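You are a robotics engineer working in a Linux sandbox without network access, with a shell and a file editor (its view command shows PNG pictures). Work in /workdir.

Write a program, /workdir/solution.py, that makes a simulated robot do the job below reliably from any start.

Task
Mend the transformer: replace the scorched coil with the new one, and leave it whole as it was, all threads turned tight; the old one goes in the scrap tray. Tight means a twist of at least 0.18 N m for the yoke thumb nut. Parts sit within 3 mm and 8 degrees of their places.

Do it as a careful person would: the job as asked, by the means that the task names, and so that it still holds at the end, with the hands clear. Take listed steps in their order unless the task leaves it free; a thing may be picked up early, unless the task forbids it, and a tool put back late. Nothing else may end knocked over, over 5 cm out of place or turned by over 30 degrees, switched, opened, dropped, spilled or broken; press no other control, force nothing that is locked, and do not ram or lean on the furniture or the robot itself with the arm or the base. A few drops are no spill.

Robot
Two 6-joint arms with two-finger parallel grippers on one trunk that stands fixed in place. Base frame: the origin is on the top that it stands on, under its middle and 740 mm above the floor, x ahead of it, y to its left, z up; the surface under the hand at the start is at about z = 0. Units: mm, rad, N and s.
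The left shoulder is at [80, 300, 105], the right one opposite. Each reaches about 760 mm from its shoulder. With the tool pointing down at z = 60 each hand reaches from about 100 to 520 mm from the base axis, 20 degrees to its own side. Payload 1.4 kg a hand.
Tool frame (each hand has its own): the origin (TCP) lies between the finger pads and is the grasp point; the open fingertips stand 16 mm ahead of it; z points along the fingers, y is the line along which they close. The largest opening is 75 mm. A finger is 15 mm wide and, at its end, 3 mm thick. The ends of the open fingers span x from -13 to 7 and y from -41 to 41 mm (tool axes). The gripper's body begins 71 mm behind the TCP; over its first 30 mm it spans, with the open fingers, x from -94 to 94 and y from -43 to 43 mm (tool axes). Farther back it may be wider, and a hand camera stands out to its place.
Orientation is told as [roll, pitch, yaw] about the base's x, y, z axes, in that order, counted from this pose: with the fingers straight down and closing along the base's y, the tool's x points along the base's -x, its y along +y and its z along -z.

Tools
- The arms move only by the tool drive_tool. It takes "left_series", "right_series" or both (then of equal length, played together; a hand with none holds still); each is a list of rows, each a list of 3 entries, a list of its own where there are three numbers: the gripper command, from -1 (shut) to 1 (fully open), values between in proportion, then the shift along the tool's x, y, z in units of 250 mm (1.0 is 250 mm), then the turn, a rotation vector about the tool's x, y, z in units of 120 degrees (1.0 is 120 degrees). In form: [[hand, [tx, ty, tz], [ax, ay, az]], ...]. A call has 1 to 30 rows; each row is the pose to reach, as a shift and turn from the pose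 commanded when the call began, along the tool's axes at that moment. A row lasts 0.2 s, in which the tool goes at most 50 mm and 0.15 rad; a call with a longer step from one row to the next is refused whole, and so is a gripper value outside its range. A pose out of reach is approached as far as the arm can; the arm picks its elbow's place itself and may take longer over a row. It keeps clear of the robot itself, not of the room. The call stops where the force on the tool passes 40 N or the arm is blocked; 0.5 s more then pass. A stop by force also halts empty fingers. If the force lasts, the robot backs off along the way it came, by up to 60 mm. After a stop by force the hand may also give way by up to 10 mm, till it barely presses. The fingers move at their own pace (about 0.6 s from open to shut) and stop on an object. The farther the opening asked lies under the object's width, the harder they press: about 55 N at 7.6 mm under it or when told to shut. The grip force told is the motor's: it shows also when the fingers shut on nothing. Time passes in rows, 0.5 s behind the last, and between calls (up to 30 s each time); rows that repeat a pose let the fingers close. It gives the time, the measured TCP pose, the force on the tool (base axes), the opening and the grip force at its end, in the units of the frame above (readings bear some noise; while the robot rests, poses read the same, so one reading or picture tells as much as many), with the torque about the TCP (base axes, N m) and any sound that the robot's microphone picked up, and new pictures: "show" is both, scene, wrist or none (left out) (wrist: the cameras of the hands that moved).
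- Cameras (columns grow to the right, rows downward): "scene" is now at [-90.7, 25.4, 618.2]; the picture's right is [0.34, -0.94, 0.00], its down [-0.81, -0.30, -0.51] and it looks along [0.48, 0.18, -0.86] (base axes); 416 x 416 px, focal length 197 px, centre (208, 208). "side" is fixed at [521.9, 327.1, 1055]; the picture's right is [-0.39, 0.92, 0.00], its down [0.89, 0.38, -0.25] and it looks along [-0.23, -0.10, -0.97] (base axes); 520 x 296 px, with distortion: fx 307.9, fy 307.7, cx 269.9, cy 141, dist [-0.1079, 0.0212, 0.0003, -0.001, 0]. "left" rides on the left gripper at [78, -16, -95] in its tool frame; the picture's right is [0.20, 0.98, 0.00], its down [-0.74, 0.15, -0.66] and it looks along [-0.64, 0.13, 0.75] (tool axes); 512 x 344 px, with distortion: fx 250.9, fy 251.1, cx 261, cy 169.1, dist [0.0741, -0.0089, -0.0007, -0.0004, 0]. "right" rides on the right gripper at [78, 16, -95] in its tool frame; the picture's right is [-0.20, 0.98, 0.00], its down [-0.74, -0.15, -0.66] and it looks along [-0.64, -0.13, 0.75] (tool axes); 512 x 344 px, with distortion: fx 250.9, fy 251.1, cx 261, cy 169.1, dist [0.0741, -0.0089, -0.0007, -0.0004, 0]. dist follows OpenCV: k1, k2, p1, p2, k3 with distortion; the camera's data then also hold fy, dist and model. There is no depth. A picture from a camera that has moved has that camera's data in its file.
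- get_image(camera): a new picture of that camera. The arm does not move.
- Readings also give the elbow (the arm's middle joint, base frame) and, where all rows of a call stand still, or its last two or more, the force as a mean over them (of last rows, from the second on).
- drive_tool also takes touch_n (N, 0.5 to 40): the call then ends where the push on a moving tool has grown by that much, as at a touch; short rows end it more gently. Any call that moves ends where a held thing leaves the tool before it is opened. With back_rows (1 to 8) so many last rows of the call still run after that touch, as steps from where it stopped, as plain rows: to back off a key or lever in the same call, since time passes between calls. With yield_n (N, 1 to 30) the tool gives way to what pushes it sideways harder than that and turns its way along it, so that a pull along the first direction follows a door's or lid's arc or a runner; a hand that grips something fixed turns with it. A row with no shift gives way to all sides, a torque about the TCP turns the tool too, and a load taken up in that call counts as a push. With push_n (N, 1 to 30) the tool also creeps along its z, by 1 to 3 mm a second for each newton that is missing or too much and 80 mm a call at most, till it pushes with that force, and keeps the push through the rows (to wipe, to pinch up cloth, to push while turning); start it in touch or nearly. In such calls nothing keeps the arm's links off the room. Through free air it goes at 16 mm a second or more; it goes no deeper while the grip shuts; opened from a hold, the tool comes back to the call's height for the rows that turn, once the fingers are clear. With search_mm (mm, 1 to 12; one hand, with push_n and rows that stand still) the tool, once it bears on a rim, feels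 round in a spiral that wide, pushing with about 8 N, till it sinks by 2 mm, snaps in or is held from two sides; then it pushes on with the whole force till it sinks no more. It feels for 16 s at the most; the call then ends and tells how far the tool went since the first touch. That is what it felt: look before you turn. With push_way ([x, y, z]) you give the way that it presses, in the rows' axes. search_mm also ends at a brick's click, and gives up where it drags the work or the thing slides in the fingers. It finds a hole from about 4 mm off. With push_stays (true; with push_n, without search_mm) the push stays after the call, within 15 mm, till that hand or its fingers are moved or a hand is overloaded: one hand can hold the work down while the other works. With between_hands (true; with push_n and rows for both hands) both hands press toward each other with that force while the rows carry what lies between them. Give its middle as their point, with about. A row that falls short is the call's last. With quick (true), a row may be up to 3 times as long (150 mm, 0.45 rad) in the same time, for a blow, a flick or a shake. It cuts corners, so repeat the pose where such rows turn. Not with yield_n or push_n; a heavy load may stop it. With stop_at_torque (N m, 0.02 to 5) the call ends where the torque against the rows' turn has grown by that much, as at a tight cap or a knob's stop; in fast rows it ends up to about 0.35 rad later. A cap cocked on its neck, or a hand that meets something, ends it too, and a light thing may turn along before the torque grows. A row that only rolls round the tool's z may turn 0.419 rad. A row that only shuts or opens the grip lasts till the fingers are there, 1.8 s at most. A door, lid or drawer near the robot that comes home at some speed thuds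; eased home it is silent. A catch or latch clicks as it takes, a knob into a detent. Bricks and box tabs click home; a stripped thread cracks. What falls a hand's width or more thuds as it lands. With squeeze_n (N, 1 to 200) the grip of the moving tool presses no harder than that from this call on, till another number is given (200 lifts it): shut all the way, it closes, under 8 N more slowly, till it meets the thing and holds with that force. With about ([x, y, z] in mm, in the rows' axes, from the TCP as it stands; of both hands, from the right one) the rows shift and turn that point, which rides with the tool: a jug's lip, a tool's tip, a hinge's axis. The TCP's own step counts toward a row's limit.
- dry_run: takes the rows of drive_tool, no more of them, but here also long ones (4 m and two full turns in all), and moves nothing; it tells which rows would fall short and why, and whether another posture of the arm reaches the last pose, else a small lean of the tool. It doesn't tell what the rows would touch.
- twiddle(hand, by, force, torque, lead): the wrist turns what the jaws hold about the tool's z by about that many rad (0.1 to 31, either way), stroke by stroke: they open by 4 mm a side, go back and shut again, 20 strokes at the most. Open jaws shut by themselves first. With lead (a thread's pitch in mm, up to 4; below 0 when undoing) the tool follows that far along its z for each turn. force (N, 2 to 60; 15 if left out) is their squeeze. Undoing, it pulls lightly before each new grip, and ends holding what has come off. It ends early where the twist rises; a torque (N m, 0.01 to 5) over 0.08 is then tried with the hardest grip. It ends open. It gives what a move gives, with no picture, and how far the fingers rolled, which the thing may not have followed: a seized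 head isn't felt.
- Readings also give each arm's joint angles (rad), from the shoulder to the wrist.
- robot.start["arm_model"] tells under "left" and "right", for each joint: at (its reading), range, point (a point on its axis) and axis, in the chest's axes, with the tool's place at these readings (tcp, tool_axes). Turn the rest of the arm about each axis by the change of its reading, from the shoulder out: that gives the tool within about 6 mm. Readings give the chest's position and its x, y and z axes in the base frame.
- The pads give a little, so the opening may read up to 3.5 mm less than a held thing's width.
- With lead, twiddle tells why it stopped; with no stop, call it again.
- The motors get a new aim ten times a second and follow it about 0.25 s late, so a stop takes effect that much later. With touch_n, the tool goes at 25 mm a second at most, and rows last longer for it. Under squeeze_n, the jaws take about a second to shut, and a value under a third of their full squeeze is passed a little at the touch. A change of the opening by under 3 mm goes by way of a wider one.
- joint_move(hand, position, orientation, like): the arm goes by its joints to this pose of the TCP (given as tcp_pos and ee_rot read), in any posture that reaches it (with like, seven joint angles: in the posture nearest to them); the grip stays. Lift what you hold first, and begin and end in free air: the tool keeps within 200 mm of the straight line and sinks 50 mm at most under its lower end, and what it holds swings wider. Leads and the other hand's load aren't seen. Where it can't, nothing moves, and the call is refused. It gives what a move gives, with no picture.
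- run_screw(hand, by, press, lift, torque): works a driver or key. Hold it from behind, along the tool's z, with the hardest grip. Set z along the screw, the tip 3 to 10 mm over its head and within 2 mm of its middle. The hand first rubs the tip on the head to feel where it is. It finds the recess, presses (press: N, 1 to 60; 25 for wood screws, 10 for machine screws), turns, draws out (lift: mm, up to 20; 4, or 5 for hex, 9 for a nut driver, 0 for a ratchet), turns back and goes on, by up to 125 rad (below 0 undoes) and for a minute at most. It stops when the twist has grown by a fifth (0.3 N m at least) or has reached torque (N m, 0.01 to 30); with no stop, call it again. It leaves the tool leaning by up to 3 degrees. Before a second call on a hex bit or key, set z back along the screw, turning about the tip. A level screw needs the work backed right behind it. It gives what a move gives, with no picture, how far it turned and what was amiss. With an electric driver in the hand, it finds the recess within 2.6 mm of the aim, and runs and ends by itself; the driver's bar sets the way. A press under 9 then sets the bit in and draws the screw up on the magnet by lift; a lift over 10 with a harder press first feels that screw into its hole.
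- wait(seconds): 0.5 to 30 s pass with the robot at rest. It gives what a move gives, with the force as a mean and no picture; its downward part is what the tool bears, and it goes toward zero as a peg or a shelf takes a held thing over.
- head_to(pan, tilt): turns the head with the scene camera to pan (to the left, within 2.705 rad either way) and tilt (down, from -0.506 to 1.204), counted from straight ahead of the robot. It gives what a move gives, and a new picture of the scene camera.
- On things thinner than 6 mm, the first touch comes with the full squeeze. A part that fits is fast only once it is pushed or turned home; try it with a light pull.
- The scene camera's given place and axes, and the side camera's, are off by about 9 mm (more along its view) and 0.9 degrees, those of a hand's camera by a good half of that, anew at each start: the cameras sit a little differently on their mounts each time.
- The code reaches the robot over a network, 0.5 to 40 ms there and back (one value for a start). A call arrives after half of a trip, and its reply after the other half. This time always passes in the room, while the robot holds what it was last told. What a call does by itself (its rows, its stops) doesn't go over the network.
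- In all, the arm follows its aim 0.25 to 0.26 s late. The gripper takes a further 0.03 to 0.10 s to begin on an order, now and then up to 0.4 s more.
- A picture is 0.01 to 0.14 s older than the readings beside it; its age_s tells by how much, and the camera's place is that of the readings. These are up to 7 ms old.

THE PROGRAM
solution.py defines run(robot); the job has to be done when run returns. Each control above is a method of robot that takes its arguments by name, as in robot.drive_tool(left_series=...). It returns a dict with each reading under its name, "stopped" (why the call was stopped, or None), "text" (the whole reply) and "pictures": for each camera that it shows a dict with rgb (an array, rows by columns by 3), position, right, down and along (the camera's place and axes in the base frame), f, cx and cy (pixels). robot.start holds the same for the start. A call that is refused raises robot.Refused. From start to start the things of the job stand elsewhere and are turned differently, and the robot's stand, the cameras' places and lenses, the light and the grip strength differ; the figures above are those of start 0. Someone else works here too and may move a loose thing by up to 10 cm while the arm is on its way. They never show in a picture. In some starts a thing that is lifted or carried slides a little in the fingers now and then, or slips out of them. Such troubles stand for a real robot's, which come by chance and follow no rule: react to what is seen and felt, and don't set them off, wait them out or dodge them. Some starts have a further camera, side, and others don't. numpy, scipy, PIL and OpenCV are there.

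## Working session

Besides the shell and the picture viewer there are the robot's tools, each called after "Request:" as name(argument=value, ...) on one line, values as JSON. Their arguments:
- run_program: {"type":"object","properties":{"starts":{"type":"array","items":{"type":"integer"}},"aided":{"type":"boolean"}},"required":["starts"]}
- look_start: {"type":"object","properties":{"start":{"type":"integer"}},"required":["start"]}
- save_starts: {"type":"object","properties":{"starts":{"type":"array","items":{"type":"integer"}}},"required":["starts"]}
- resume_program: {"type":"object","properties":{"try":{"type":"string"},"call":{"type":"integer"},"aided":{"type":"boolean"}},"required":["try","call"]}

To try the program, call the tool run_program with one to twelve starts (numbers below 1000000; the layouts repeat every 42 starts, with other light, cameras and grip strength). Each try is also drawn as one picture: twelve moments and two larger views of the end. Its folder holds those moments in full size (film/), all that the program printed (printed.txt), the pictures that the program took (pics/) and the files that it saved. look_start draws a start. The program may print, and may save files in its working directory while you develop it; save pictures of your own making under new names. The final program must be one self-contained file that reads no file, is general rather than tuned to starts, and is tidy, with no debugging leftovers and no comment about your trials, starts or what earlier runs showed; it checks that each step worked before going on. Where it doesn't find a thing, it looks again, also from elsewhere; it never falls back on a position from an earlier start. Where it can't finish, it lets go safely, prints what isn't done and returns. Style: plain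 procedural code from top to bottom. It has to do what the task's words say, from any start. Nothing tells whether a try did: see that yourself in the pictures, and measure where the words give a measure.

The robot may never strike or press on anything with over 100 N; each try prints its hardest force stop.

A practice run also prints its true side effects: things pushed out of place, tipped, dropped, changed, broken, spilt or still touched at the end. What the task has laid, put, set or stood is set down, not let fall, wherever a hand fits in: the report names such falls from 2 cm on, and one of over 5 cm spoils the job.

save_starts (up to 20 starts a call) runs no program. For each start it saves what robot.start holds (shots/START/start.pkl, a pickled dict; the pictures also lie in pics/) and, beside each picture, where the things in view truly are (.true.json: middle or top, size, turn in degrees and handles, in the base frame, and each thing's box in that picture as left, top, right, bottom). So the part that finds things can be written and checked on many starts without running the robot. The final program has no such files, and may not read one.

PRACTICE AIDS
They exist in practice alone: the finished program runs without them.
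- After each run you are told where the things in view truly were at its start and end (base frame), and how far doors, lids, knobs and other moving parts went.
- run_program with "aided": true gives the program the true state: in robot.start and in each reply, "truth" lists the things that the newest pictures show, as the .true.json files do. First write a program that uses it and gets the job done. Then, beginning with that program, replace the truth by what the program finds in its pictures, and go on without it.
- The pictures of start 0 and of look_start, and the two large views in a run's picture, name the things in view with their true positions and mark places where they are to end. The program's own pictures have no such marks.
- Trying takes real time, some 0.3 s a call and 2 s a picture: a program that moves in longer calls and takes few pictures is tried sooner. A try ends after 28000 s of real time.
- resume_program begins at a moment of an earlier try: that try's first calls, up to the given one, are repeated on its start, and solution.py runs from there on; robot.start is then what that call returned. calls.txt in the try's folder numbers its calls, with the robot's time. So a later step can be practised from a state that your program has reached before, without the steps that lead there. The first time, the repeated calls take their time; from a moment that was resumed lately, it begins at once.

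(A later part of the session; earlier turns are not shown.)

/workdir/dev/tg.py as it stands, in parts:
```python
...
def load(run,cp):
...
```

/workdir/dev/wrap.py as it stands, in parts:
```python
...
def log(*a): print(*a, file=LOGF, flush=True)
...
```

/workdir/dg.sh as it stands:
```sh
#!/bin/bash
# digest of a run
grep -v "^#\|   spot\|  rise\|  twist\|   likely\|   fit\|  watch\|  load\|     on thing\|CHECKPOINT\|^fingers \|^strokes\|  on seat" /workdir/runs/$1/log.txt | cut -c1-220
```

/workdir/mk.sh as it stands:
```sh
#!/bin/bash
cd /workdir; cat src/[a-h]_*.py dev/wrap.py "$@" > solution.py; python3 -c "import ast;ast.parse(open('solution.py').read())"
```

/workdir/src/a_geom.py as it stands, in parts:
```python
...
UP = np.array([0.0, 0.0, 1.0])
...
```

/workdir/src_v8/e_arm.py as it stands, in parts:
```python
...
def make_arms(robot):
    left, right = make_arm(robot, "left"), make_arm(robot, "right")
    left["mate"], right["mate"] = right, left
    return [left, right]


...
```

Request:
run_program(starts=[304,310,309,311,312,313,314,315,316,318], aided=true)

```text
start 304: the program ran to its end; ended at 773 s after 369 calls; force stops 0; side effects: none; picture: runs/048_start304/film.png
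truly, at the start (base frame, mm): transformer core middle [343.0, 202.0, 57.0], turned -168.0 degrees; red transformer coil middle [381.0, 210.0, 55.0], turned -168.0 degrees; new coil middle [153.0, 22.0, 22.0], turned -43.0 degrees; core yoke middle [343.0, 202.0, 91.0], turned -168.0 degrees; yoke thumb nut middle [429.0, 221.0, 111.0], turned -168.0 degrees; yoke thumb nut middle [257.0, 183.0, 111.0], turned -168.0 degrees; scorched coil middle [305.0, 194.0, 55.0], turned -168.0 degrees; scrap tray top [488.0, 384.0, 4.0], turned -134.0 degrees; scrap tray middle [488.0, 384.0, 20.0], turned -134.0 degrees; marker pen middle [191.0, -417.0, 9.0], turned -155.0 degrees; leaflet middle [484.0, -53.0, 133.0], turned -136.0 degrees
truly, at the end (base frame, mm): transformer core middle [343.0, 202.0, 57.0], turned -168.0 degrees; red transformer coil middle [381.0, 210.0, 55.0], turned -168.0 degrees; new coil middle [306.0, 194.0, 55.0], turned -78.0 degrees; core yoke middle [344.0, 202.0, 91.0], turned -168.0 degrees; yoke thumb nut middle [429.0, 221.0, 111.0], turned -14.0 degrees; yoke thumb nut middle [257.0, 183.0, 111.0], turned 175.0 degrees; scorched coil middle [478.0, 383.0, 26.0], turned -134.0 degrees; scrap tray top [488.0, 384.0, 4.0], turned -134.0 degrees; marker pen middle [191.0, -417.0, 9.0], turned -155.0 degrees; leaflet middle [484.0, -53.0, 133.0], turned -136.0 degrees; scrap tray middle [488.0, 384.0, 20.0], turned -134.0 degrees
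The transformer is mended.

start 310: the program ran to its end; ended at 948 s after 454 calls; force stops 0; side effects: none; picture: runs/048_start310/film.png
truly, at the start (base frame, mm): transformer core middle [223.0, 102.0, 57.0], turned -150.0 degrees; red transformer coil middle [257.0, 121.0, 55.0], turned -150.0 degrees; new coil middle [100.0, -103.0, 22.0], turned 117.0 degrees; core yoke middle [223.0, 102.0, 91.0], turned -150.0 degrees; yoke thumb nut middle [299.0, 145.0, 111.0], turned -150.0 degrees; yoke thumb nut middle [146.0, 58.0, 111.0], turned -150.0 degrees; scorched coil middle [189.0, 82.0, 55.0], turned -150.0 degrees; scrap tray top [540.0, 370.0, 4.0], turned -102.0 degrees; scrap tray middle [540.0, 370.0, 20.0], turned -102.0 degrees; leaflet middle [454.0, -17.0, 133.0], turned -138.0 degrees
truly, at the end (base frame, mm): transformer core middle [223.0, 102.0, 57.0], turned -150.0 degrees; red transformer coil middle [257.0, 121.0, 55.0], turned -150.0 degrees; new coil middle [189.0, 83.0, 55.0], turned -61.0 degrees; core yoke middle [223.0, 102.0, 91.0], turned -150.0 degrees; yoke thumb nut middle [299.0, 145.0, 111.0], turned -16.0 degrees; yoke thumb nut middle [146.0, 58.0, 111.0], turned -143.0 degrees; scorched coil middle [530.0, 378.0, 26.0], turned 78.0 degrees; scrap tray top [540.0, 370.0, 4.0], turned -102.0 degrees; marker pen middle [191.0, -417.0, 9.0], turned -155.0 degrees; scrap tray middle [540.0, 370.0, 20.0], turned -102.0 degrees; leaflet middle [450.0, -16.0, 133.0], turned -139.0 degrees
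Setback: the new coil isn't where it was.
The transformer is mended.

start 309: the program ran to its end; ended at 847 s after 399 calls; force stops 0; side effects: none; picture: runs/048_start309/film.png
truly, at the start (base frame, mm): transformer core middle [368.0, 131.0, 57.0], turned -92.0 degrees; red transformer coil middle [369.0, 170.0, 55.0], turned -92.0 degrees; new coil middle [226.0, 111.0, 22.0], turned -31.0 degrees; core yoke middle [368.0, 131.0, 91.0], turned -92.0 degrees; yoke thumb nut middle [370.0, 219.0, 111.0], turned -92.0 degrees; yoke thumb nut middle [366.0, 43.0, 111.0], turned -92.0 degrees; scorched coil middle [367.0, 92.0, 55.0], turned -92.0 degrees; scrap tray top [414.0, 381.0, 4.0], turned -109.0 degrees; scrap tray middle [414.0, 381.0, 20.0], turned -109.0 degrees; marker pen middle [580.0, -410.0, 9.0], turned -110.0 degrees; leaflet middle [548.0, 8.0, 133.0], turned -90.0 degrees
truly, at the end (base frame, mm): transformer core middle [368.0, 131.0, 57.0], turned -92.0 degrees; red transformer coil middle [369.0, 170.0, 55.0], turned -92.0 degrees; new coil middle [367.0, 92.0, 55.0], turned -92.0 degrees; core yoke middle [368.0, 130.0, 91.0], turned -91.0 degrees; yoke thumb nut middle [370.0, 219.0, 112.0], turned 78.0 degrees; yoke thumb nut middle [365.0, 43.0, 111.0], turned -120.0 degrees; scorched coil middle [404.0, 377.0, 26.0], turned 71.0 degrees; scrap tray top [414.0, 381.0, 4.0], turned -109.0 degrees; marker pen middle [580.0, -410.0, 9.0], turned -110.0 degrees; scrap tray middle [414.0, 381.0, 20.0], turned -109.0 degrees; leaflet middle [548.0, 8.0, 133.0], turned -90.0 degrees
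Setback: the new coil isn't where it was.
The transformer is mended.

start 311: the program ran to its end; ended at 833 s after 393 calls; force stops 0; side effects: none; picture: runs/048_start311/film.png
truly, at the start (base frame, mm): transformer core middle [248.0, -223.0, 57.0], turned -96.0 degrees; red transformer coil middle [252.0, -184.0, 55.0], turned -96.0 degrees; new coil middle [230.0, -449.0, 22.0], turned 77.0 degrees; core yoke middle [248.0, -223.0, 91.0], turned -96.0 degrees; yoke thumb nut middle [257.0, -136.0, 111.0], turned -96.0 degrees; yoke thumb nut middle [239.0, -311.0, 111.0], turned -96.0 degrees; scorched coil middle [244.0, -262.0, 55.0], turned -96.0 degrees; scrap tray top [219.0, 147.0, 4.0], turned -93.0 degrees; leaflet middle [506.0, -296.0, 133.0], turned -93.0 degrees; scrap tray middle [219.0, 147.0, 20.0], turned -93.0 degrees; marker pen middle [530.0, -660.0, 9.0], turned -110.0 degrees
truly, at the end (base frame, mm): transformer core middle [248.0, -223.0, 57.0], turned -96.0 degrees; red transformer coil middle [252.0, -184.0, 55.0], turned -96.0 degrees; new coil middle [244.0, -262.0, 55.0], turned -96.0 degrees; core yoke middle [248.0, -224.0, 91.0], turned -96.0 degrees; yoke thumb nut middle [257.0, -136.0, 111.0], turned -29.0 degrees; yoke thumb nut middle [239.0, -311.0, 111.0], turned -86.0 degrees; scorched coil middle [214.0, 140.0, 26.0], turned 147.0 degrees; scrap tray top [219.0, 147.0, 4.0], turned -93.0 degrees; scrap tray middle [219.0, 147.0, 20.0], turned -93.0 degrees; leaflet middle [506.0, -296.0, 133.0], turned -93.0 degrees
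The transformer is mended.

start 312: the program ran to its end; ended at 526 s after 206 calls; force stops 0; side effects: tu yoke is still touched; picture: runs/048_start312/film.png
truly, at the start (base frame, mm): transformer core middle [250.0, 325.0, 57.0], turned -114.0 degrees; red transformer coil middle [266.0, 361.0, 55.0], turned -114.0 degrees; new coil middle [283.0, 128.0, 22.0], turned 46.0 degrees; core yoke middle [250.0, 325.0, 91.0], turned -114.0 degrees; yoke thumb nut middle [287.0, 406.0, 111.0], turned -114.0 degrees; yoke thumb nut middle [214.0, 245.0, 111.0], turned -114.0 degrees; scorched coil middle [234.0, 290.0, 55.0], turned -114.0 degrees; scrap tray top [390.0, 579.0, 4.0], turned -78.0 degrees; marker pen middle [580.0, -210.0, 9.0], turned -110.0 degrees; scrap tray middle [390.0, 579.0, 20.0], turned -78.0 degrees
truly, at the end (base frame, mm): transformer core middle [250.0, 325.0, 57.0], turned -114.0 degrees; red transformer coil middle [266.0, 361.0, 55.0], turned -114.0 degrees; new coil middle [283.0, 128.0, 22.0], turned 46.0 degrees; core yoke middle [206.0, 60.0, 122.0], turned 130.0 degrees; yoke thumb nut middle [245.0, 526.0, 8.0], turned -19.0 degrees; yoke thumb nut middle [148.0, 80.0, 8.0], turned -98.0 degrees; scorched coil middle [234.0, 290.0, 55.0], turned -114.0 degrees; scrap tray top [390.0, 579.0, 4.0], turned -78.0 degrees; leaflet middle [522.0, 163.0, 133.0], turned -76.0 degrees; marker pen middle [580.0, -210.0, 9.0], turned -110.0 degrees
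Setback: the yoke slipped out of the fingers.
Setback: the right arm was stopped: stopped in row 8 (right hand): the arm was blocked (forearm on something outside); the commanded pose is now the measured one.
Setback: the left arm was stopped: it can't get there.
Setback: the left arm was stopped: it can't get there.
Setback: the left arm was stopped: it can't get there.
Setback: the left arm was stopped: it can't get there.
Setback: the left arm was stopped: it can't get there.
Setback: the left arm was stopped: it can't get there.
Setback: the left arm was stopped: it can't get there.
Setback: the left arm was stopped: it can't get there.
Setback: the left arm was stopped: it can't get there.
Not done: lift the yoke off; put the scorched coil in the tray; put the new coil on; put the yoke back; screw the first nut on; screw the second nut on; tighten the second nut; tighten the first nut.

start 313: the program ran to its end; ended at 893 s after 437 calls; force stops 0; side effects: none; picture: runs/048_start313/film.png
truly, at the start (base frame, mm): transformer core middle [321.0, 113.0, 57.0], turned -36.0 degrees; red transformer coil middle [289.0, 136.0, 55.0], turned -36.0 degrees; new coil middle [262.0, -243.0, 22.0], turned 32.0 degrees; core yoke middle [321.0, 113.0, 91.0], turned -36.0 degrees; yoke thumb nut middle [249.0, 165.0, 111.0], turned -36.0 degrees; yoke thumb nut middle [392.0, 62.0, 111.0], turned -36.0 degrees; scorched coil middle [352.0, 91.0, 55.0], turned -36.0 degrees; scrap tray top [266.0, 338.0, 4.0], turned -86.0 degrees; scrap tray middle [266.0, 338.0, 20.0], turned -86.0 degrees; marker pen middle [580.0, -410.0, 9.0], turned -110.0 degrees; leaflet middle [560.0, -4.0, 133.0], turned -89.0 degrees
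truly, at the end (base frame, mm): transformer core middle [321.0, 113.0, 57.0], turned -36.0 degrees; red transformer coil middle [289.0, 136.0, 55.0], turned -36.0 degrees; new coil middle [352.0, 91.0, 55.0], turned 145.0 degrees; core yoke middle [321.0, 113.0, 91.0], turned -36.0 degrees; yoke thumb nut middle [249.0, 165.0, 111.0], turned 120.0 degrees; yoke thumb nut middle [392.0, 62.0, 111.0], turned -61.0 degrees; scorched coil middle [255.0, 337.0, 26.0], turned 94.0 degrees; scrap tray top [266.0, 338.0, 4.0], turned -86.0 degrees; scrap tray middle [266.0, 338.0, 20.0], turned -86.0 degrees; marker pen middle [580.0, -410.0, 9.0], turned -110.0 degrees
The transformer is mended.

start 314: the program ran to its end; ended at 953 s after 435 calls; force stops 0; side effects: none; picture: runs/048_start314/film.png
truly, at the start (base frame, mm): transformer core middle [314.0, 28.0, 57.0], turned -126.0 degrees; red transformer coil middle [337.0, 59.0, 55.0], turned -126.0 degrees; new coil middle [119.0, 82.0, 22.0], turned -114.0 degrees; core yoke middle [314.0, 28.0, 91.0], turned -126.0 degrees; yoke thumb nut middle [366.0, 99.0, 111.0], turned -126.0 degrees; yoke thumb nut middle [262.0, -43.0, 111.0], turned -126.0 degrees; scorched coil middle [291.0, -3.0, 55.0], turned -126.0 degrees; scrap tray top [448.0, 228.0, 4.0], turned -168.0 degrees; scrap tray middle [448.0, 228.0, 20.0], turned -168.0 degrees; marker pen middle [191.0, -417.0, 9.0], turned -155.0 degrees; leaflet middle [485.0, -101.0, 133.0], turned -131.0 degrees
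truly, at the end (base frame, mm): transformer core middle [314.0, 28.0, 57.0], turned -126.0 degrees; red transformer coil middle [337.0, 59.0, 55.0], turned -126.0 degrees; new coil middle [291.0, -3.0, 55.0], turned 144.0 degrees; core yoke middle [314.0, 28.0, 91.0], turned 54.0 degrees; yoke thumb nut middle [366.0, 99.0, 111.0], turned 0.0 degrees; yoke thumb nut middle [262.0, -43.0, 111.0], turned -1.0 degrees; scorched coil middle [438.0, 228.0, 26.0], turned 12.0 degrees; scrap tray top [448.0, 228.0, 4.0], turned -168.0 degrees; marker pen middle [191.0, -417.0, 9.0], turned -155.0 degrees; leaflet middle [485.0, -101.0, 133.0], turned -131.0 degrees; scrap tray middle [448.0, 228.0, 20.0], turned -168.0 degrees
Setback: the yoke slipped out of the fingers.
The transformer is mended.

start 315: the program ran to its end; ended at 1216 s after 566 calls; force stops 0; side effects: none; picture: runs/048_start315/film.png
truly, at the start (base frame, mm): transformer core middle [263.0, 160.0, 57.0], turned -91.0 degrees; red transformer coil middle [264.0, 199.0, 55.0], turned -91.0 degrees; new coil middle [17.0, -113.0, 22.0], turned -16.0 degrees; core yoke middle [263.0, 160.0, 91.0], turned -91.0 degrees; yoke thumb nut middle [264.0, 248.0, 111.0], turned -91.0 degrees; yoke thumb nut middle [262.0, 72.0, 111.0], turned -91.0 degrees; scorched coil middle [263.0, 121.0, 55.0], turned -91.0 degrees; scrap tray top [377.0, 351.0, 4.0], turned -140.0 degrees; scrap tray middle [377.0, 351.0, 20.0], turned -140.0 degrees; leaflet middle [426.0, -32.0, 133.0], turned -138.0 degrees
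truly, at the end (base frame, mm): transformer core middle [263.0, 160.0, 57.0], turned -91.0 degrees; red transformer coil middle [264.0, 199.0, 55.0], turned -91.0 degrees; new coil middle [263.0, 120.0, 55.0], turned -1.0 degrees; core yoke middle [263.0, 160.0, 91.0], turned -91.0 degrees; yoke thumb nut middle [264.0, 248.0, 111.0], turned 35.0 degrees; yoke thumb nut middle [262.0, 72.0, 111.0], turned 61.0 degrees; scorched coil middle [366.0, 354.0, 26.0], turned 70.0 degrees; scrap tray top [377.0, 351.0, 4.0], turned -140.0 degrees; marker pen middle [120.0, -417.0, 9.0], turned -155.0 degrees; scrap tray middle [377.0, 351.0, 20.0], turned -140.0 degrees; leaflet middle [431.0, -45.0, 133.0], turned -134.0 degrees
Setback: the new coil isn't where it was.
Setback: the new coil isn't where it was.
Setback: the new coil has been moved.
The transformer is mended.

start 316: the program ran to its end; ended at 826 s after 395 calls; force stops 0; side effects: none; picture: runs/048_start316/film.png
truly, at the start (base frame, mm): transformer core middle [258.0, 275.0, 57.0], turned -78.0 degrees; red transformer coil middle [250.0, 313.0, 55.0], turned -78.0 degrees; new coil middle [266.0, 93.0, 22.0], turned -46.0 degrees; core yoke middle [258.0, 275.0, 91.0], turned -78.0 degrees; yoke thumb nut middle [240.0, 361.0, 111.0], turned -78.0 degrees; yoke thumb nut middle [276.0, 189.0, 111.0], turned -78.0 degrees; scorched coil middle [266.0, 237.0, 55.0], turned -78.0 degrees; scrap tray top [197.0, 583.0, 4.0], turned -115.0 degrees; marker pen middle [480.0, -210.0, 9.0], turned -110.0 degrees; leaflet middle [480.0, 258.0, 133.0], turned -91.0 degrees; scrap tray middle [197.0, 583.0, 20.0], turned -115.0 degrees
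truly, at the end (base frame, mm): transformer core middle [258.0, 275.0, 57.0], turned -78.0 degrees; red transformer coil middle [250.0, 313.0, 55.0], turned -78.0 degrees; new coil middle [266.0, 237.0, 55.0], turned 102.0 degrees; core yoke middle [258.0, 275.0, 91.0], turned -78.0 degrees; yoke thumb nut middle [240.0, 361.0, 111.0], turned 146.0 degrees; yoke thumb nut middle [276.0, 189.0, 111.0], turned -125.0 degrees; scorched coil middle [192.0, 574.0, 26.0], turned -145.0 degrees; scrap tray top [197.0, 583.0, 4.0], turned -115.0 degrees; marker pen middle [480.0, -210.0, 9.0], turned -110.0 degrees; leaflet middle [480.0, 258.0, 133.0], turned -91.0 degrees; scrap tray middle [197.0, 583.0, 20.0], turned -115.0 degrees
The transformer is mended.

start 318: the program ran to its end; ended at 770 s after 369 calls; force stops 0; side effects: none; picture: runs/048_start318/film.png
truly, at the start (base frame, mm): transformer core middle [340.0, 172.0, 57.0], turned -169.0 degrees; red transformer coil middle [379.0, 180.0, 55.0], turned -169.0 degrees; new coil middle [139.0, 31.0, 22.0], turned 178.0 degrees; core yoke middle [340.0, 172.0, 91.0], turned -169.0 degrees; yoke thumb nut middle [427.0, 190.0, 111.0], turned -169.0 degrees; yoke thumb nut middle [254.0, 154.0, 111.0], turned -169.0 degrees; scorched coil middle [302.0, 164.0, 55.0], turned -169.0 degrees; scrap tray top [463.0, 378.0, 4.0], turned -125.0 degrees; scrap tray middle [463.0, 378.0, 20.0], turned -125.0 degrees; leaflet middle [491.0, -104.0, 133.0], turned -133.0 degrees
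truly, at the end (base frame, mm): transformer core middle [340.0, 172.0, 57.0], turned -168.0 degrees; red transformer coil middle [379.0, 180.0, 55.0], turned -168.0 degrees; new coil middle [303.0, 165.0, 55.0], turned -79.0 degrees; core yoke middle [340.0, 172.0, 91.0], turned -168.0 degrees; yoke thumb nut middle [427.0, 190.0, 111.0], turned -20.0 degrees; yoke thumb nut middle [254.0, 154.0, 111.0], turned -157.0 degrees; scorched coil middle [452.0, 378.0, 26.0], turned 145.0 degrees; scrap tray top [463.0, 378.0, 4.0], turned -125.0 degrees; leaflet middle [491.0, -104.0, 133.0], turned -133.0 degrees; scrap tray middle [463.0, 378.0, 20.0], turned -125.0 degrees
The transformer is mended.
```

```bash
cd /workdir; ./dg.sh 048_start312 | tail -60; grep -n "^#1[6-9][0-9]\|^#20[0-9]" runs/048_start312/log.txt | tail -32 | cut -c1-520
```

```text
STEP survey ()
pick out transformer left [0.72 0.69 0.61 0.04 0.03]
   at (256.0 321.4 3.6 | yaw -108.7 lean 4.0)
pick out transformer left [0.65]
   at (242.1 332.6 -0.0 | yaw -108.4 lean 0.3)
pick out tray left [0.82 0.   0.   0.   0.   0.   0.84 0.67]
   at (373.4 595.3 -1.7 | yaw 104.1 lean 0.3)
pick out new coil left [0.12 0.75 0.74 0.75 0.76 0.06 0.   0.67]
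   at (273.7 135.5 -1.8 | yaw 48.3 lean 0.8)
STEP bring ('first nut', 'bench')
  pull 6.8
free place first nut 0.89 (139.0 83.9 0.0 | yaw -167.2 lean 0.0)
set down first nut (140.0 85.1 -0.2 | yaw -167.1 lean 0.1) -0.3
STEP bring ('second nut', 'bench')
  pull 6.3
free place second nut 1.04 (231.0 534.1 0.0 | yaw -90.2 lean 0.0)
set down second nut (231.6 533.5 1.7 | yaw -90.1 lean 0.3) 1.6
STEP bring ('yoke', 'bench')
grasp yoke bench 0.26 yaw 3.14 tilt 0.0
free place yoke 2.72 (57.1 609.9 0.0 | yaw -58.0 lean 0.0)
SETBACK the yoke slipped out of the fingers
STEP bring ('yoke', 'bench')
unravel far yoke 0.58 (254.3 345.7 92.8 | yaw -120.4 lean 90.0)
unravel near yoke 0.22 (219.0 314.9 105.3 | yaw -90.0 lean 167.1)
unravel far yoke 0.18 (463.6 378.2 46.6 | yaw -100.0 lean 161.0)
unravel near yoke 0.13 (418.0 373.8 72.8 | yaw 16.9 lean 102.5)
SETBACK the right arm was stopped: stopped in row 8 (right hand): the arm was blocked (forearm on something outside); the commanded pose is now the measured one
STEP bring ('yoke', 'bench')
unravel far yoke 0.55 (254.9 346.2 93.5 | yaw -120.5 lean 92.0)
unravel near yoke 0.52 (252.8 346.8 92.3 | yaw -120.0 lean 89.7)
rescue yoke 2.79 lean 1.57 -> -0.56 hand (242.6 352.8 107.8 | yaw 59.8 lean 11.2) scraping 0.0
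free place yoke 3.44 (210.4 75.7 0.0 | yaw -49.8 lean 0.0)
SETBACK the left arm was stopped: it can't get there
SETBACK the left arm was stopped: it can't get there
SETBACK the left arm was stopped: it can't get there
SETBACK the left arm was stopped: it can't get there
SETBACK the left arm was stopped: it can't get there
SETBACK the left arm was stopped: it can't get there
344:#175 drive_tool left 4 {'show': 'none'} t 485.9 p [252.0, 335.5, 180.3] [-0.082, -0.183, 1.14] F [-0.2, 1.2, -1.2] T [0.01, -0.01, 0.02] gap 49.9 0.1 []
345:#176 drive_tool left 1 {'show': 'wrist'} t 486.6 p [252.1, 335.5, 180.3] [-0.082, -0.183, 1.14] F [-0.3, 1.4, -1.1] T [0.07, -0.01, -0.01] gap 49.9 0.0 []
347:#177 drive_tool left 5 {'show': 'none'} t 488.4 p [254.9, 342.9, 145.4] [-0.077, -0.188, 1.142] F [1.7, 0.1, 1.9] T [-0.02, 0.05, 0.02] gap 49.9 0.1 []
348:#178 drive_tool left 1 {'show': 'wrist'} t 489.1 p [254.8, 342.9, 145.4] [-0.077, -0.188, 1.142] F [1.3, -0.4, 1.7] T [0.02, 0.06, 0.03] gap 49.9 0.2 []
350:#179 drive_tool left 5 {'show': 'none'} t 491.2 p [258.1, 350.8, 109.2] [-0.068, -0.19, 1.142] F [1.2, -0.8, 1.1] T [-0.04, 0.04, 0.04] gap 49.9 0.1 []
351:#180 drive_tool left 1 {'show': 'wrist'} t 491.9 p [258.1, 350.8, 109.2] [-0.068, -0.19, 1.142] F [0.9, -1.3, 1.0] T [-0.03, 0.07, 0.04] gap 49.9 0.0 []
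353:#181 drive_tool left 3 {'show': 'none'} t 493.6 p [261.9, 351.3, 110.8] [-0.075, -0.176, 1.147] F [-1.7, -1.5, -1.0] T [0.0, -0.04, 0.03] gap 49.9 0.1 []
354:#182 drive_tool left 1 {'show': 'none'} t 494.5 p [261.8, 351.3, 110.8] [-0.077, -0.174, 1.149] F [-0.8, -0.8, -0.9] T [0.07, -0.1, -0.02] gap 23.8 59.0 []
355:#183 drive_tool left 3 {'show': 'none'} t 495.6 p [258.1, 350.8, 111.6] [-0.066, -0.164, 1.149] F [-1.6, -0.6, -4.6] T [0.0, -0.09, 0.01] gap 23.8 59.5 []
356:#184 drive_tool left 16 {'show': 'none'} t 499.4 p [254.1, 341.1, 177.9] [-0.066, -0.162, 1.149] F [-2.7, -0.1, -7.1] T [-0.01, -0.1, -0.01] gap 23.8 58.7 []
358:#185 drive_tool left 27 {'show': 'none'} t 506.5 p [198.9, 46.2, 172.9] [-0.07, -0.091, -0.89] F [-0.8, 2.9, -6.9] T [-0.11, 0.02, -0.02] gap 23.8 59.3 ['the right forearm leant on something, up to 9 N']
359:#186 drive_tool left 1 {'show': 'wrist'} t 507.3 p [198.8, 46.2, 173.0] [-0.07, -0.091, -0.89] F [-1.4, 3.1, -8.1] T [-0.1, -0.03, -0.05] gap 23.8 58.5 []
361:#187 drive_tool left 12 {'show': 'none'} t 509.2 p [194.9, 45.0, 135.7] [0.183, -0.021, -0.798] F [1.5, -1.0, -3.2] T [-0.07, 0.09, -0.03] gap 23.8 58.9 ['left hand out of reach, approached as far as the arm can: row 5 (row 5: the arm would meet the other arm; short by 14.0 mm and 0.122 rad)', 'the right forearm leant on something, up to 7 N']
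363:#188 drive_tool left 1 {'show': 'none'} t 509.9 p [194.9, 45.0, 135.6] [0.183, -0.021, -0.798] F [1.7, 0.3, -3.7] T [-0.04, 0.05, -0.02] gap 23.8 59.0 []
364:#189 drive_tool left 6 {'show': 'none'} t 510.7 p [194.9, 45.0, 135.6] [0.183, -0.021, -0.798] F [0.8, -0.7, -3.0] T [-0.1, 0.06, 0.02] gap 23.8 58.7 ['left hand out of reach, approached as far as the arm can: row 1 (row 1: the arm would meet the other arm; short by 9.0 mm and 0.0 rad)']
366:#190 drive_tool left 1 {'show': 'none'} t 511.4 p [194.8, 45.0, 135.6] [0.183, -0.021, -0.798] F [1.5, -0.4, -2.9] T [-0.06, 0.05, 0.01] gap 23.8 58.7 []
367:#191 drive_tool left 6 {'show': 'none'} t 512.1 p [194.8, 45.0, 135.5] [0.183, -0.019, -0.798] F [0.4, 0.8, -3.9] T [-0.04, 0.04, -0.06] gap 23.8 59.8 ['left hand out of reach, approached as far as the arm can: row 1 (row 1: the arm would meet the other arm; short by 9.0 mm and 0.0 rad)']
369:#192 drive_tool left 1 {'show': 'none'} t 512.9 p [194.8, 45.1, 135.5] [0.183, -0.019, -0.798] F [1.0, -0.3, -3.7] T [-0.06, 0.05, -0.04] gap 23.8 59.4 []
370:#193 drive_tool left 6 {'show': 'none'} t 513.6 p [194.7, 45.1, 135.4] [0.185, -0.019, -0.798] F [0.8, -0.3, -3.8] T [-0.04, 0.07, -0.04] gap 23.8 59.0 ['left hand out of reach, approached as far as the arm can: row 1 (row 1: the arm would meet the other arm; short by 9.0 mm and 0.0 rad)']
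372:#194 drive_tool left 1 {'show': 'none'} t 514.3 p [194.7, 45.1, 135.4] [0.185, -0.019, -0.798] F [0.6, -0.3, -2.8] T [-0.04, 0.04, -0.02] gap 23.8 58.7 []
373:#195 drive_tool left 6 {'show': 'none'} t 515.0 p [194.7, 45.1, 135.4] [0.185, -0.019, -0.798] F [0.6, -0.8, -4.0] T [-0.1, 0.03, -0.01] gap 23.8 59.1 ['left hand out of reach, approached as far as the arm can: row 1 (row 1: the arm would meet the other arm; short by 8.0 mm and 0.0 rad)']
375:#196 drive_tool left 1 {'show': 'none'} t 515.8 p [194.7, 45.1, 135.3] [0.185, -0.019, -0.798] F [1.4, -0.9, -3.0] T [-0.09, 0.03, -0.04] gap 23.8 59.2 []
376:#197 drive_tool left 6 {'show': 'none'} t 516.5 p [194.6, 45.1, 135.3] [0.185, -0.019, -0.798] F [0.5, 0.1, -3.5] T [-0.05, 0.07, -0.02] gap 23.8 58.8 ['left hand out of reach, approached as far as the arm can: row 1 (row 1: the arm would meet the other arm; short by 10.0 mm and 0.0 rad)']
378:#198 drive_tool left 1 {'show': 'none'} t 517.2 p [194.6, 45.1, 135.3] [0.185, -0.019, -0.798] F [1.1, -1.1, -4.1] T [-0.06, 0.08, -0.03] gap 23.8 59.2 []
379:#199 drive_tool left 6 {'show': 'none'} t 518.0 p [194.6, 45.2, 135.2] [0.185, -0.019, -0.799] F [1.0, -0.6, -3.8] T [-0.05, 0.09, -0.02] gap 23.8 59.5 ['left hand out of reach, approached as far as the arm can: row 1 (row 1: the arm would meet the other arm; short by 9.0 mm and 0.0 rad)']
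380:#200 drive_tool left 1 {'show': 'none'} t 518.7 p [194.6, 45.2, 135.2] [0.185, -0.019, -0.799] F [0.2, -0.3, -3.5] T [-0.08, 0.09, 0.01] gap 23.8 58.8 []
381:#201 drive_tool left 6 {'show': 'none'} t 519.5 p [194.6, 45.2, 135.2] [0.185, -0.019, -0.799] F [1.1, -0.3, -3.2] T [-0.09, 0.07, -0.05] gap 23.8 59.0 ['left hand out of reach, approached as far as the arm can: row 1 (row 1: the arm would meet the other arm; short by 9.0 mm and 0.0 rad)']
382:#202 drive_tool left 1 {'show': 'none'} t 520.2 p [194.4, 45.1, 135.0] [0.185, -0.019, -0.799] F [1.0, -0.5, -3.0] T [-0.06, 0.04, -0.05] gap 23.8 59.4 []
383:#203 drive_tool left 6 {'show': 'none'} t 520.9 p [194.4, 45.1, 135.0] [0.185, -0.019, -0.799] F [0.4, -0.6, -3.8] T [-0.08, 0.06, -0.03] gap 23.8 58.9 ['left hand out of reach, approached as far as the arm can: row 1 (row 1: the arm would meet the other arm; short by 10.0 mm and 0.0 rad)']
384:#204 drive_tool right 1 {'show': 'none'} t 522.0 p [152.5, -194.7, 165.3] [0.0, -0.14, 0.866] F [0.0, -0.2, -0.3] T [-0.01, -0.02, -0.03] gap 10.1 0.0 []
385:#205 drive_tool right 5 {'show': 'none'} t 523.6 p [153.1, -194.9, 165.0] [0.0, -0.141, 0.866] F [0.9, 2.7, 1.2] T [0.01, 0.04, 0.0] gap 10.1 0.0 []
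386:#206 drive_tool right 11 {'show': 'none'} t 526.4 p [200.5, -301.7, 165.8] [-0.009, -0.161, -0.01] F [-0.4, 1.5, 0.7] T [-0.02, -0.01, -0.05] gap 74.9 0.0 []
```

View /workdir/runs/048_start312/film.png

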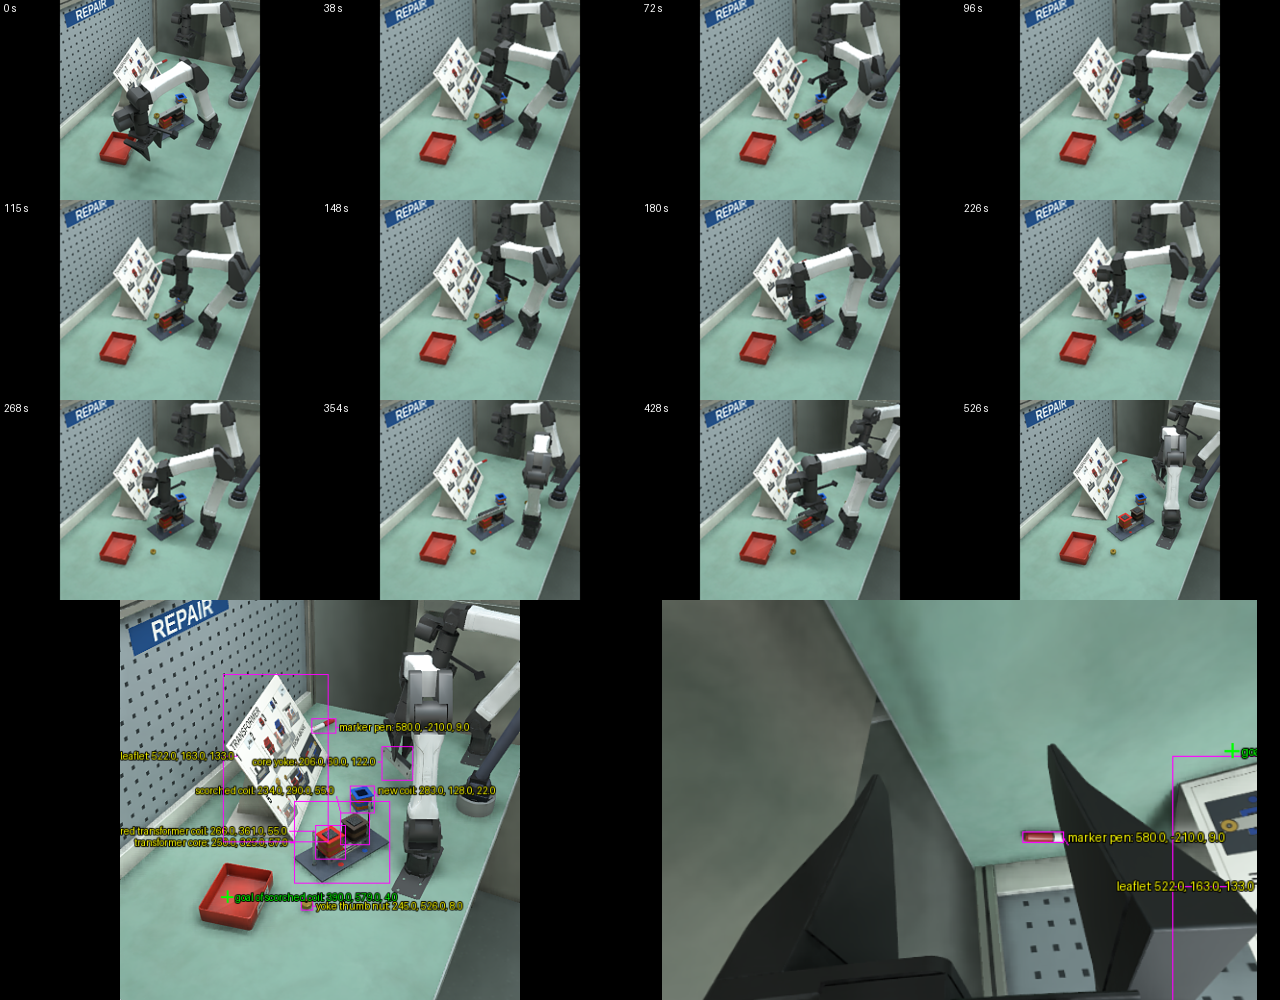

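```bash
cd /workdir && cat > dev/x30.py <<'EOF'
def main(robot):
    arms = make_arms(robot); a = arms[0]
    log(a['range'], a['joints'])
    up = a['read'][:3, :3].T @ UP
    for d in (10, 20, 30, 40, 60):
        log(d, robot.dry_run(left_series=[[-1, (up * d / 250).tolist(), [0, 0, 0]]])['text'][:300])
    r = robot.drive_tool(left_series=[[-1, (up * 10 / 250).tolist(), [0, 0, 0]]] * 3); log(r['text'])
    j = r['left_joint angles']
    r = robot.joint_move(hand='left', position=list(r['left_tcp_pos']), orientation=list(r['left_ee_rot']), like=list(j)); log(r['text'])
    r = robot.joint_move(hand='left', position=list(r['left_tcp_pos']), orientation=list(r['left_ee_rot']), like=list(j)); log(r['text'])
    r = robot.drive_tool(left_series=[[-1, [0, 0, 0], [0, 0, 0]]] * 3); log(r['text'])
    r = robot.drive_tool(left_series=[[-1, (up * 10 / 250).tolist(), [0, 0, 0]]] * 3); log(r['text'])
    r = robot.joint_move(hand='left', position=[294, 341, 150], orientation=[0, 0, 0.24], like=list(j)); log(r['text'])
    r = robot.joint_move(hand='left', position=[294, 341, 150], orientation=[0, 0, 0.24], like=list(j)); log(r['text'])
    r = robot.drive_tool(left_series=[[-1, [0, 0, 0], [0, 0, 0]]] * 3); log(r['text'])
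EOF
python3 - <<'EOF'
import pickle
s=pickle.load(open('/workdir/shots/10/start.pkl','rb')); print(s['arm_model']['left']['range'])
EOF
sed -i "s/arms = make_arms(robot); a = arms\[0\]/a = dict(name='left'); s = robot.start; a['read'] = pose(s['left_tcp_pos'], Rotation.from_euler('xyz', s['left_ee_rot']).as_matrix() @ DOWN_AXES)/; /log(a\['range'\]/d" dev/x30.py; ./mk.sh dev/x30.py
```

```text
[[-2.58309, 3.01942], [-1.53589, 2.05949], [0.0, 0.0], [0.03491, 3.05433], [-1.53589, 1.53589], [0.03491, 3.10669], [-2.05949, 2.05949]]
```

Request:
resume_program(try="046_start304", call=158, aided=true)

```text
start 304: the program ran to its end; ended at 388 s after 13 calls; force stops 0; side effects: tu yoke is still touched; picture: runs/049_start304/film.png
truly, at the start (base frame, mm): transformer core middle [343.0, 202.0, 57.0], turned -168.0 degrees; red transformer coil middle [381.0, 210.0, 55.0], turned -168.0 degrees; new coil middle [153.0, 22.0, 22.0], turned -43.0 degrees; core yoke middle [343.0, 202.0, 91.0], turned -168.0 degrees; yoke thumb nut middle [429.0, 221.0, 111.0], turned -168.0 degrees; yoke thumb nut middle [257.0, 183.0, 111.0], turned -168.0 degrees; scorched coil middle [305.0, 194.0, 55.0], turned -168.0 degrees; scrap tray top [488.0, 384.0, 4.0], turned -134.0 degrees; scrap tray middle [488.0, 384.0, 20.0], turned -134.0 degrees; marker pen middle [191.0, -417.0, 9.0], turned -155.0 degrees; leaflet middle [484.0, -53.0, 133.0], turned -136.0 degrees
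truly, at the end (base frame, mm): transformer core middle [343.0, 202.0, 57.0], turned -168.0 degrees; red transformer coil middle [381.0, 210.0, 55.0], turned -168.0 degrees; new coil middle [153.0, 22.0, 22.0], turned -43.0 degrees; core yoke middle [302.0, 345.0, 137.0], turned -169.0 degrees; yoke thumb nut middle [311.0, 441.0, 8.0], turned -67.0 degrees; yoke thumb nut middle [287.0, 342.0, 8.0], turned -59.0 degrees; scorched coil middle [305.0, 194.0, 55.0], turned -168.0 degrees; scrap tray top [488.0, 384.0, 4.0], turned -134.0 degrees; scrap tray middle [488.0, 384.0, 20.0], turned -134.0 degrees; marker pen middle [191.0, -417.0, 9.0], turned -155.0 degrees; leaflet middle [484.0, -53.0, 133.0], turned -136.0 degrees
```

```bash
cd /workdir && grep -v "^right\|^chest\|^#\|left_torque\|left_finger\|left_grasp\|left_elbow" runs/049_start304/log.txt | cut -c1-330
```

```text
10 left hand would fall short: row 1 (row 1: joint 4 at its end (1 is at the shoulder); short by 10.0 mm and 0.0 rad; no clear posture reaches the last pose from here; it does with the tool turned by [0.227, -0.14, -0.035] rad about the base axes)
20 left hand would fall short: row 1 (row 1: joint 4 at its end (1 is at the shoulder); short by 20.0 mm and 0.0 rad; no clear posture reaches the last pose from here; it does with the tool turned by [0.227, -0.14, -0.035] rad about the base axes)
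30 left hand would fall short: row 1 (row 1: joint 4 at its end (1 is at the shoulder); short by 30.0 mm and 0.0 rad; no clear posture reaches the last pose from here; it does with the tool turned by [0.227, -0.14, -0.035] rad about the base axes)
40 left hand would fall short: row 1 (row 1: joint 4 at its end (1 is at the shoulder); short by 40.0 mm and 0.0 rad; no clear posture reaches the last pose from here; it does with the tool turned by [0.07, -0.262, 0.017] rad about the base axes)
60 left hand would fall short: row 1 (row 1: joint 4 at its end (1 is at the shoulder); short by 60.0 mm and 0.0 rad; no clear posture reaches the last pose from here; it does with the tool turned by [0.436, -0.279, -0.052] rad about the base axes)
clock: 381.9
left_tcp_pos: [294.6, 341.7, 130.0]
left_ee_rot: [-0.052, 0.192, 0.241]
left_contact_force: [-3.3, -0.8, -5.9]
left_joint angles: [-0.22, 0.208, 0.0, 1.627, 1.497, 1.513, 0.021]
left hand out of reach, approached as far as the arm can: row 1 (row 1: joint 4 at its end (1 is at the shoulder); short by 10.0 mm and 0.0 rad)
left joints allow a turn about the tool's z of: [1.222, -1.396]
clock: 382.7
left_tcp_pos: [302.2, 343.4, 125.9]
left_ee_rot: [-0.052, 0.163, 0.241]
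left_contact_force: [1.5, 0.2, -2.9]
left_joint angles: [-0.218, 0.211, 0.0, 1.628, 1.463, 1.515, 0.021]
clock: 383.4
left_tcp_pos: [308.8, 345.1, 121.6]
left_ee_rot: [-0.052, 0.138, 0.239]
left_contact_force: [0.4, 0.1, -3.4]
left_joint angles: [-0.218, 0.216, 0.0, 1.63, 1.431, 1.517, 0.021]
clock: 384.5
left_tcp_pos: [308.8, 345.1, 121.6]
left_ee_rot: [-0.052, 0.138, 0.239]
left_contact_force: [0.7, -0.4, -3.3]
left_mean force: [0.2, 0.19, -3.22]
left_joint angles: [-0.218, 0.218, 0.0, 1.63, 1.431, 1.517, 0.021]
left joints allow a turn about the tool's z of: [2.094, -2.094]
clock: 385.6
left_tcp_pos: [305.8, 344.4, 127.0]
left_ee_rot: [-0.051, 0.152, 0.239]
left_contact_force: [-2.8, -0.7, -7.0]
left_mean force: [-2.7, -0.75, -6.52]
left_joint angles: [-0.218, 0.218, 0.0, 1.614, 1.461, 1.517, 0.021]
left joints allow a turn about the tool's z of: [2.094, -2.094]
clock: 386.5
left_tcp_pos: [299.4, 341.8, 142.9]
left_ee_rot: [-0.009, 0.005, 0.236]
left_contact_force: [2.9, 1.9, -2.6]
left_joint angles: [-0.187, 0.061, 0.0, 1.693, 1.393, 1.562, 0.049]
clock: 387.2
left_tcp_pos: [299.1, 341.8, 143.0]
left_ee_rot: [-0.009, 0.005, 0.236]
left_contact_force: [2.7, 0.8, -4.5]
left_joint angles: [-0.187, 0.061, 0.0, 1.693, 1.393, 1.562, 0.049]
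clock: 388.3
left_tcp_pos: [299.1, 341.8, 143.0]
left_ee_rot: [-0.009, 0.005, 0.236]
left_contact_force: [1.1, 0.8, -3.9]
left_mean force: [2.14, 0.79, -3.64]
left_joint angles: [-0.187, 0.061, 0.0, 1.693, 1.393, 1.562, 0.049]
left joints allow a turn about the tool's z of: [2.269, -2.094]
```

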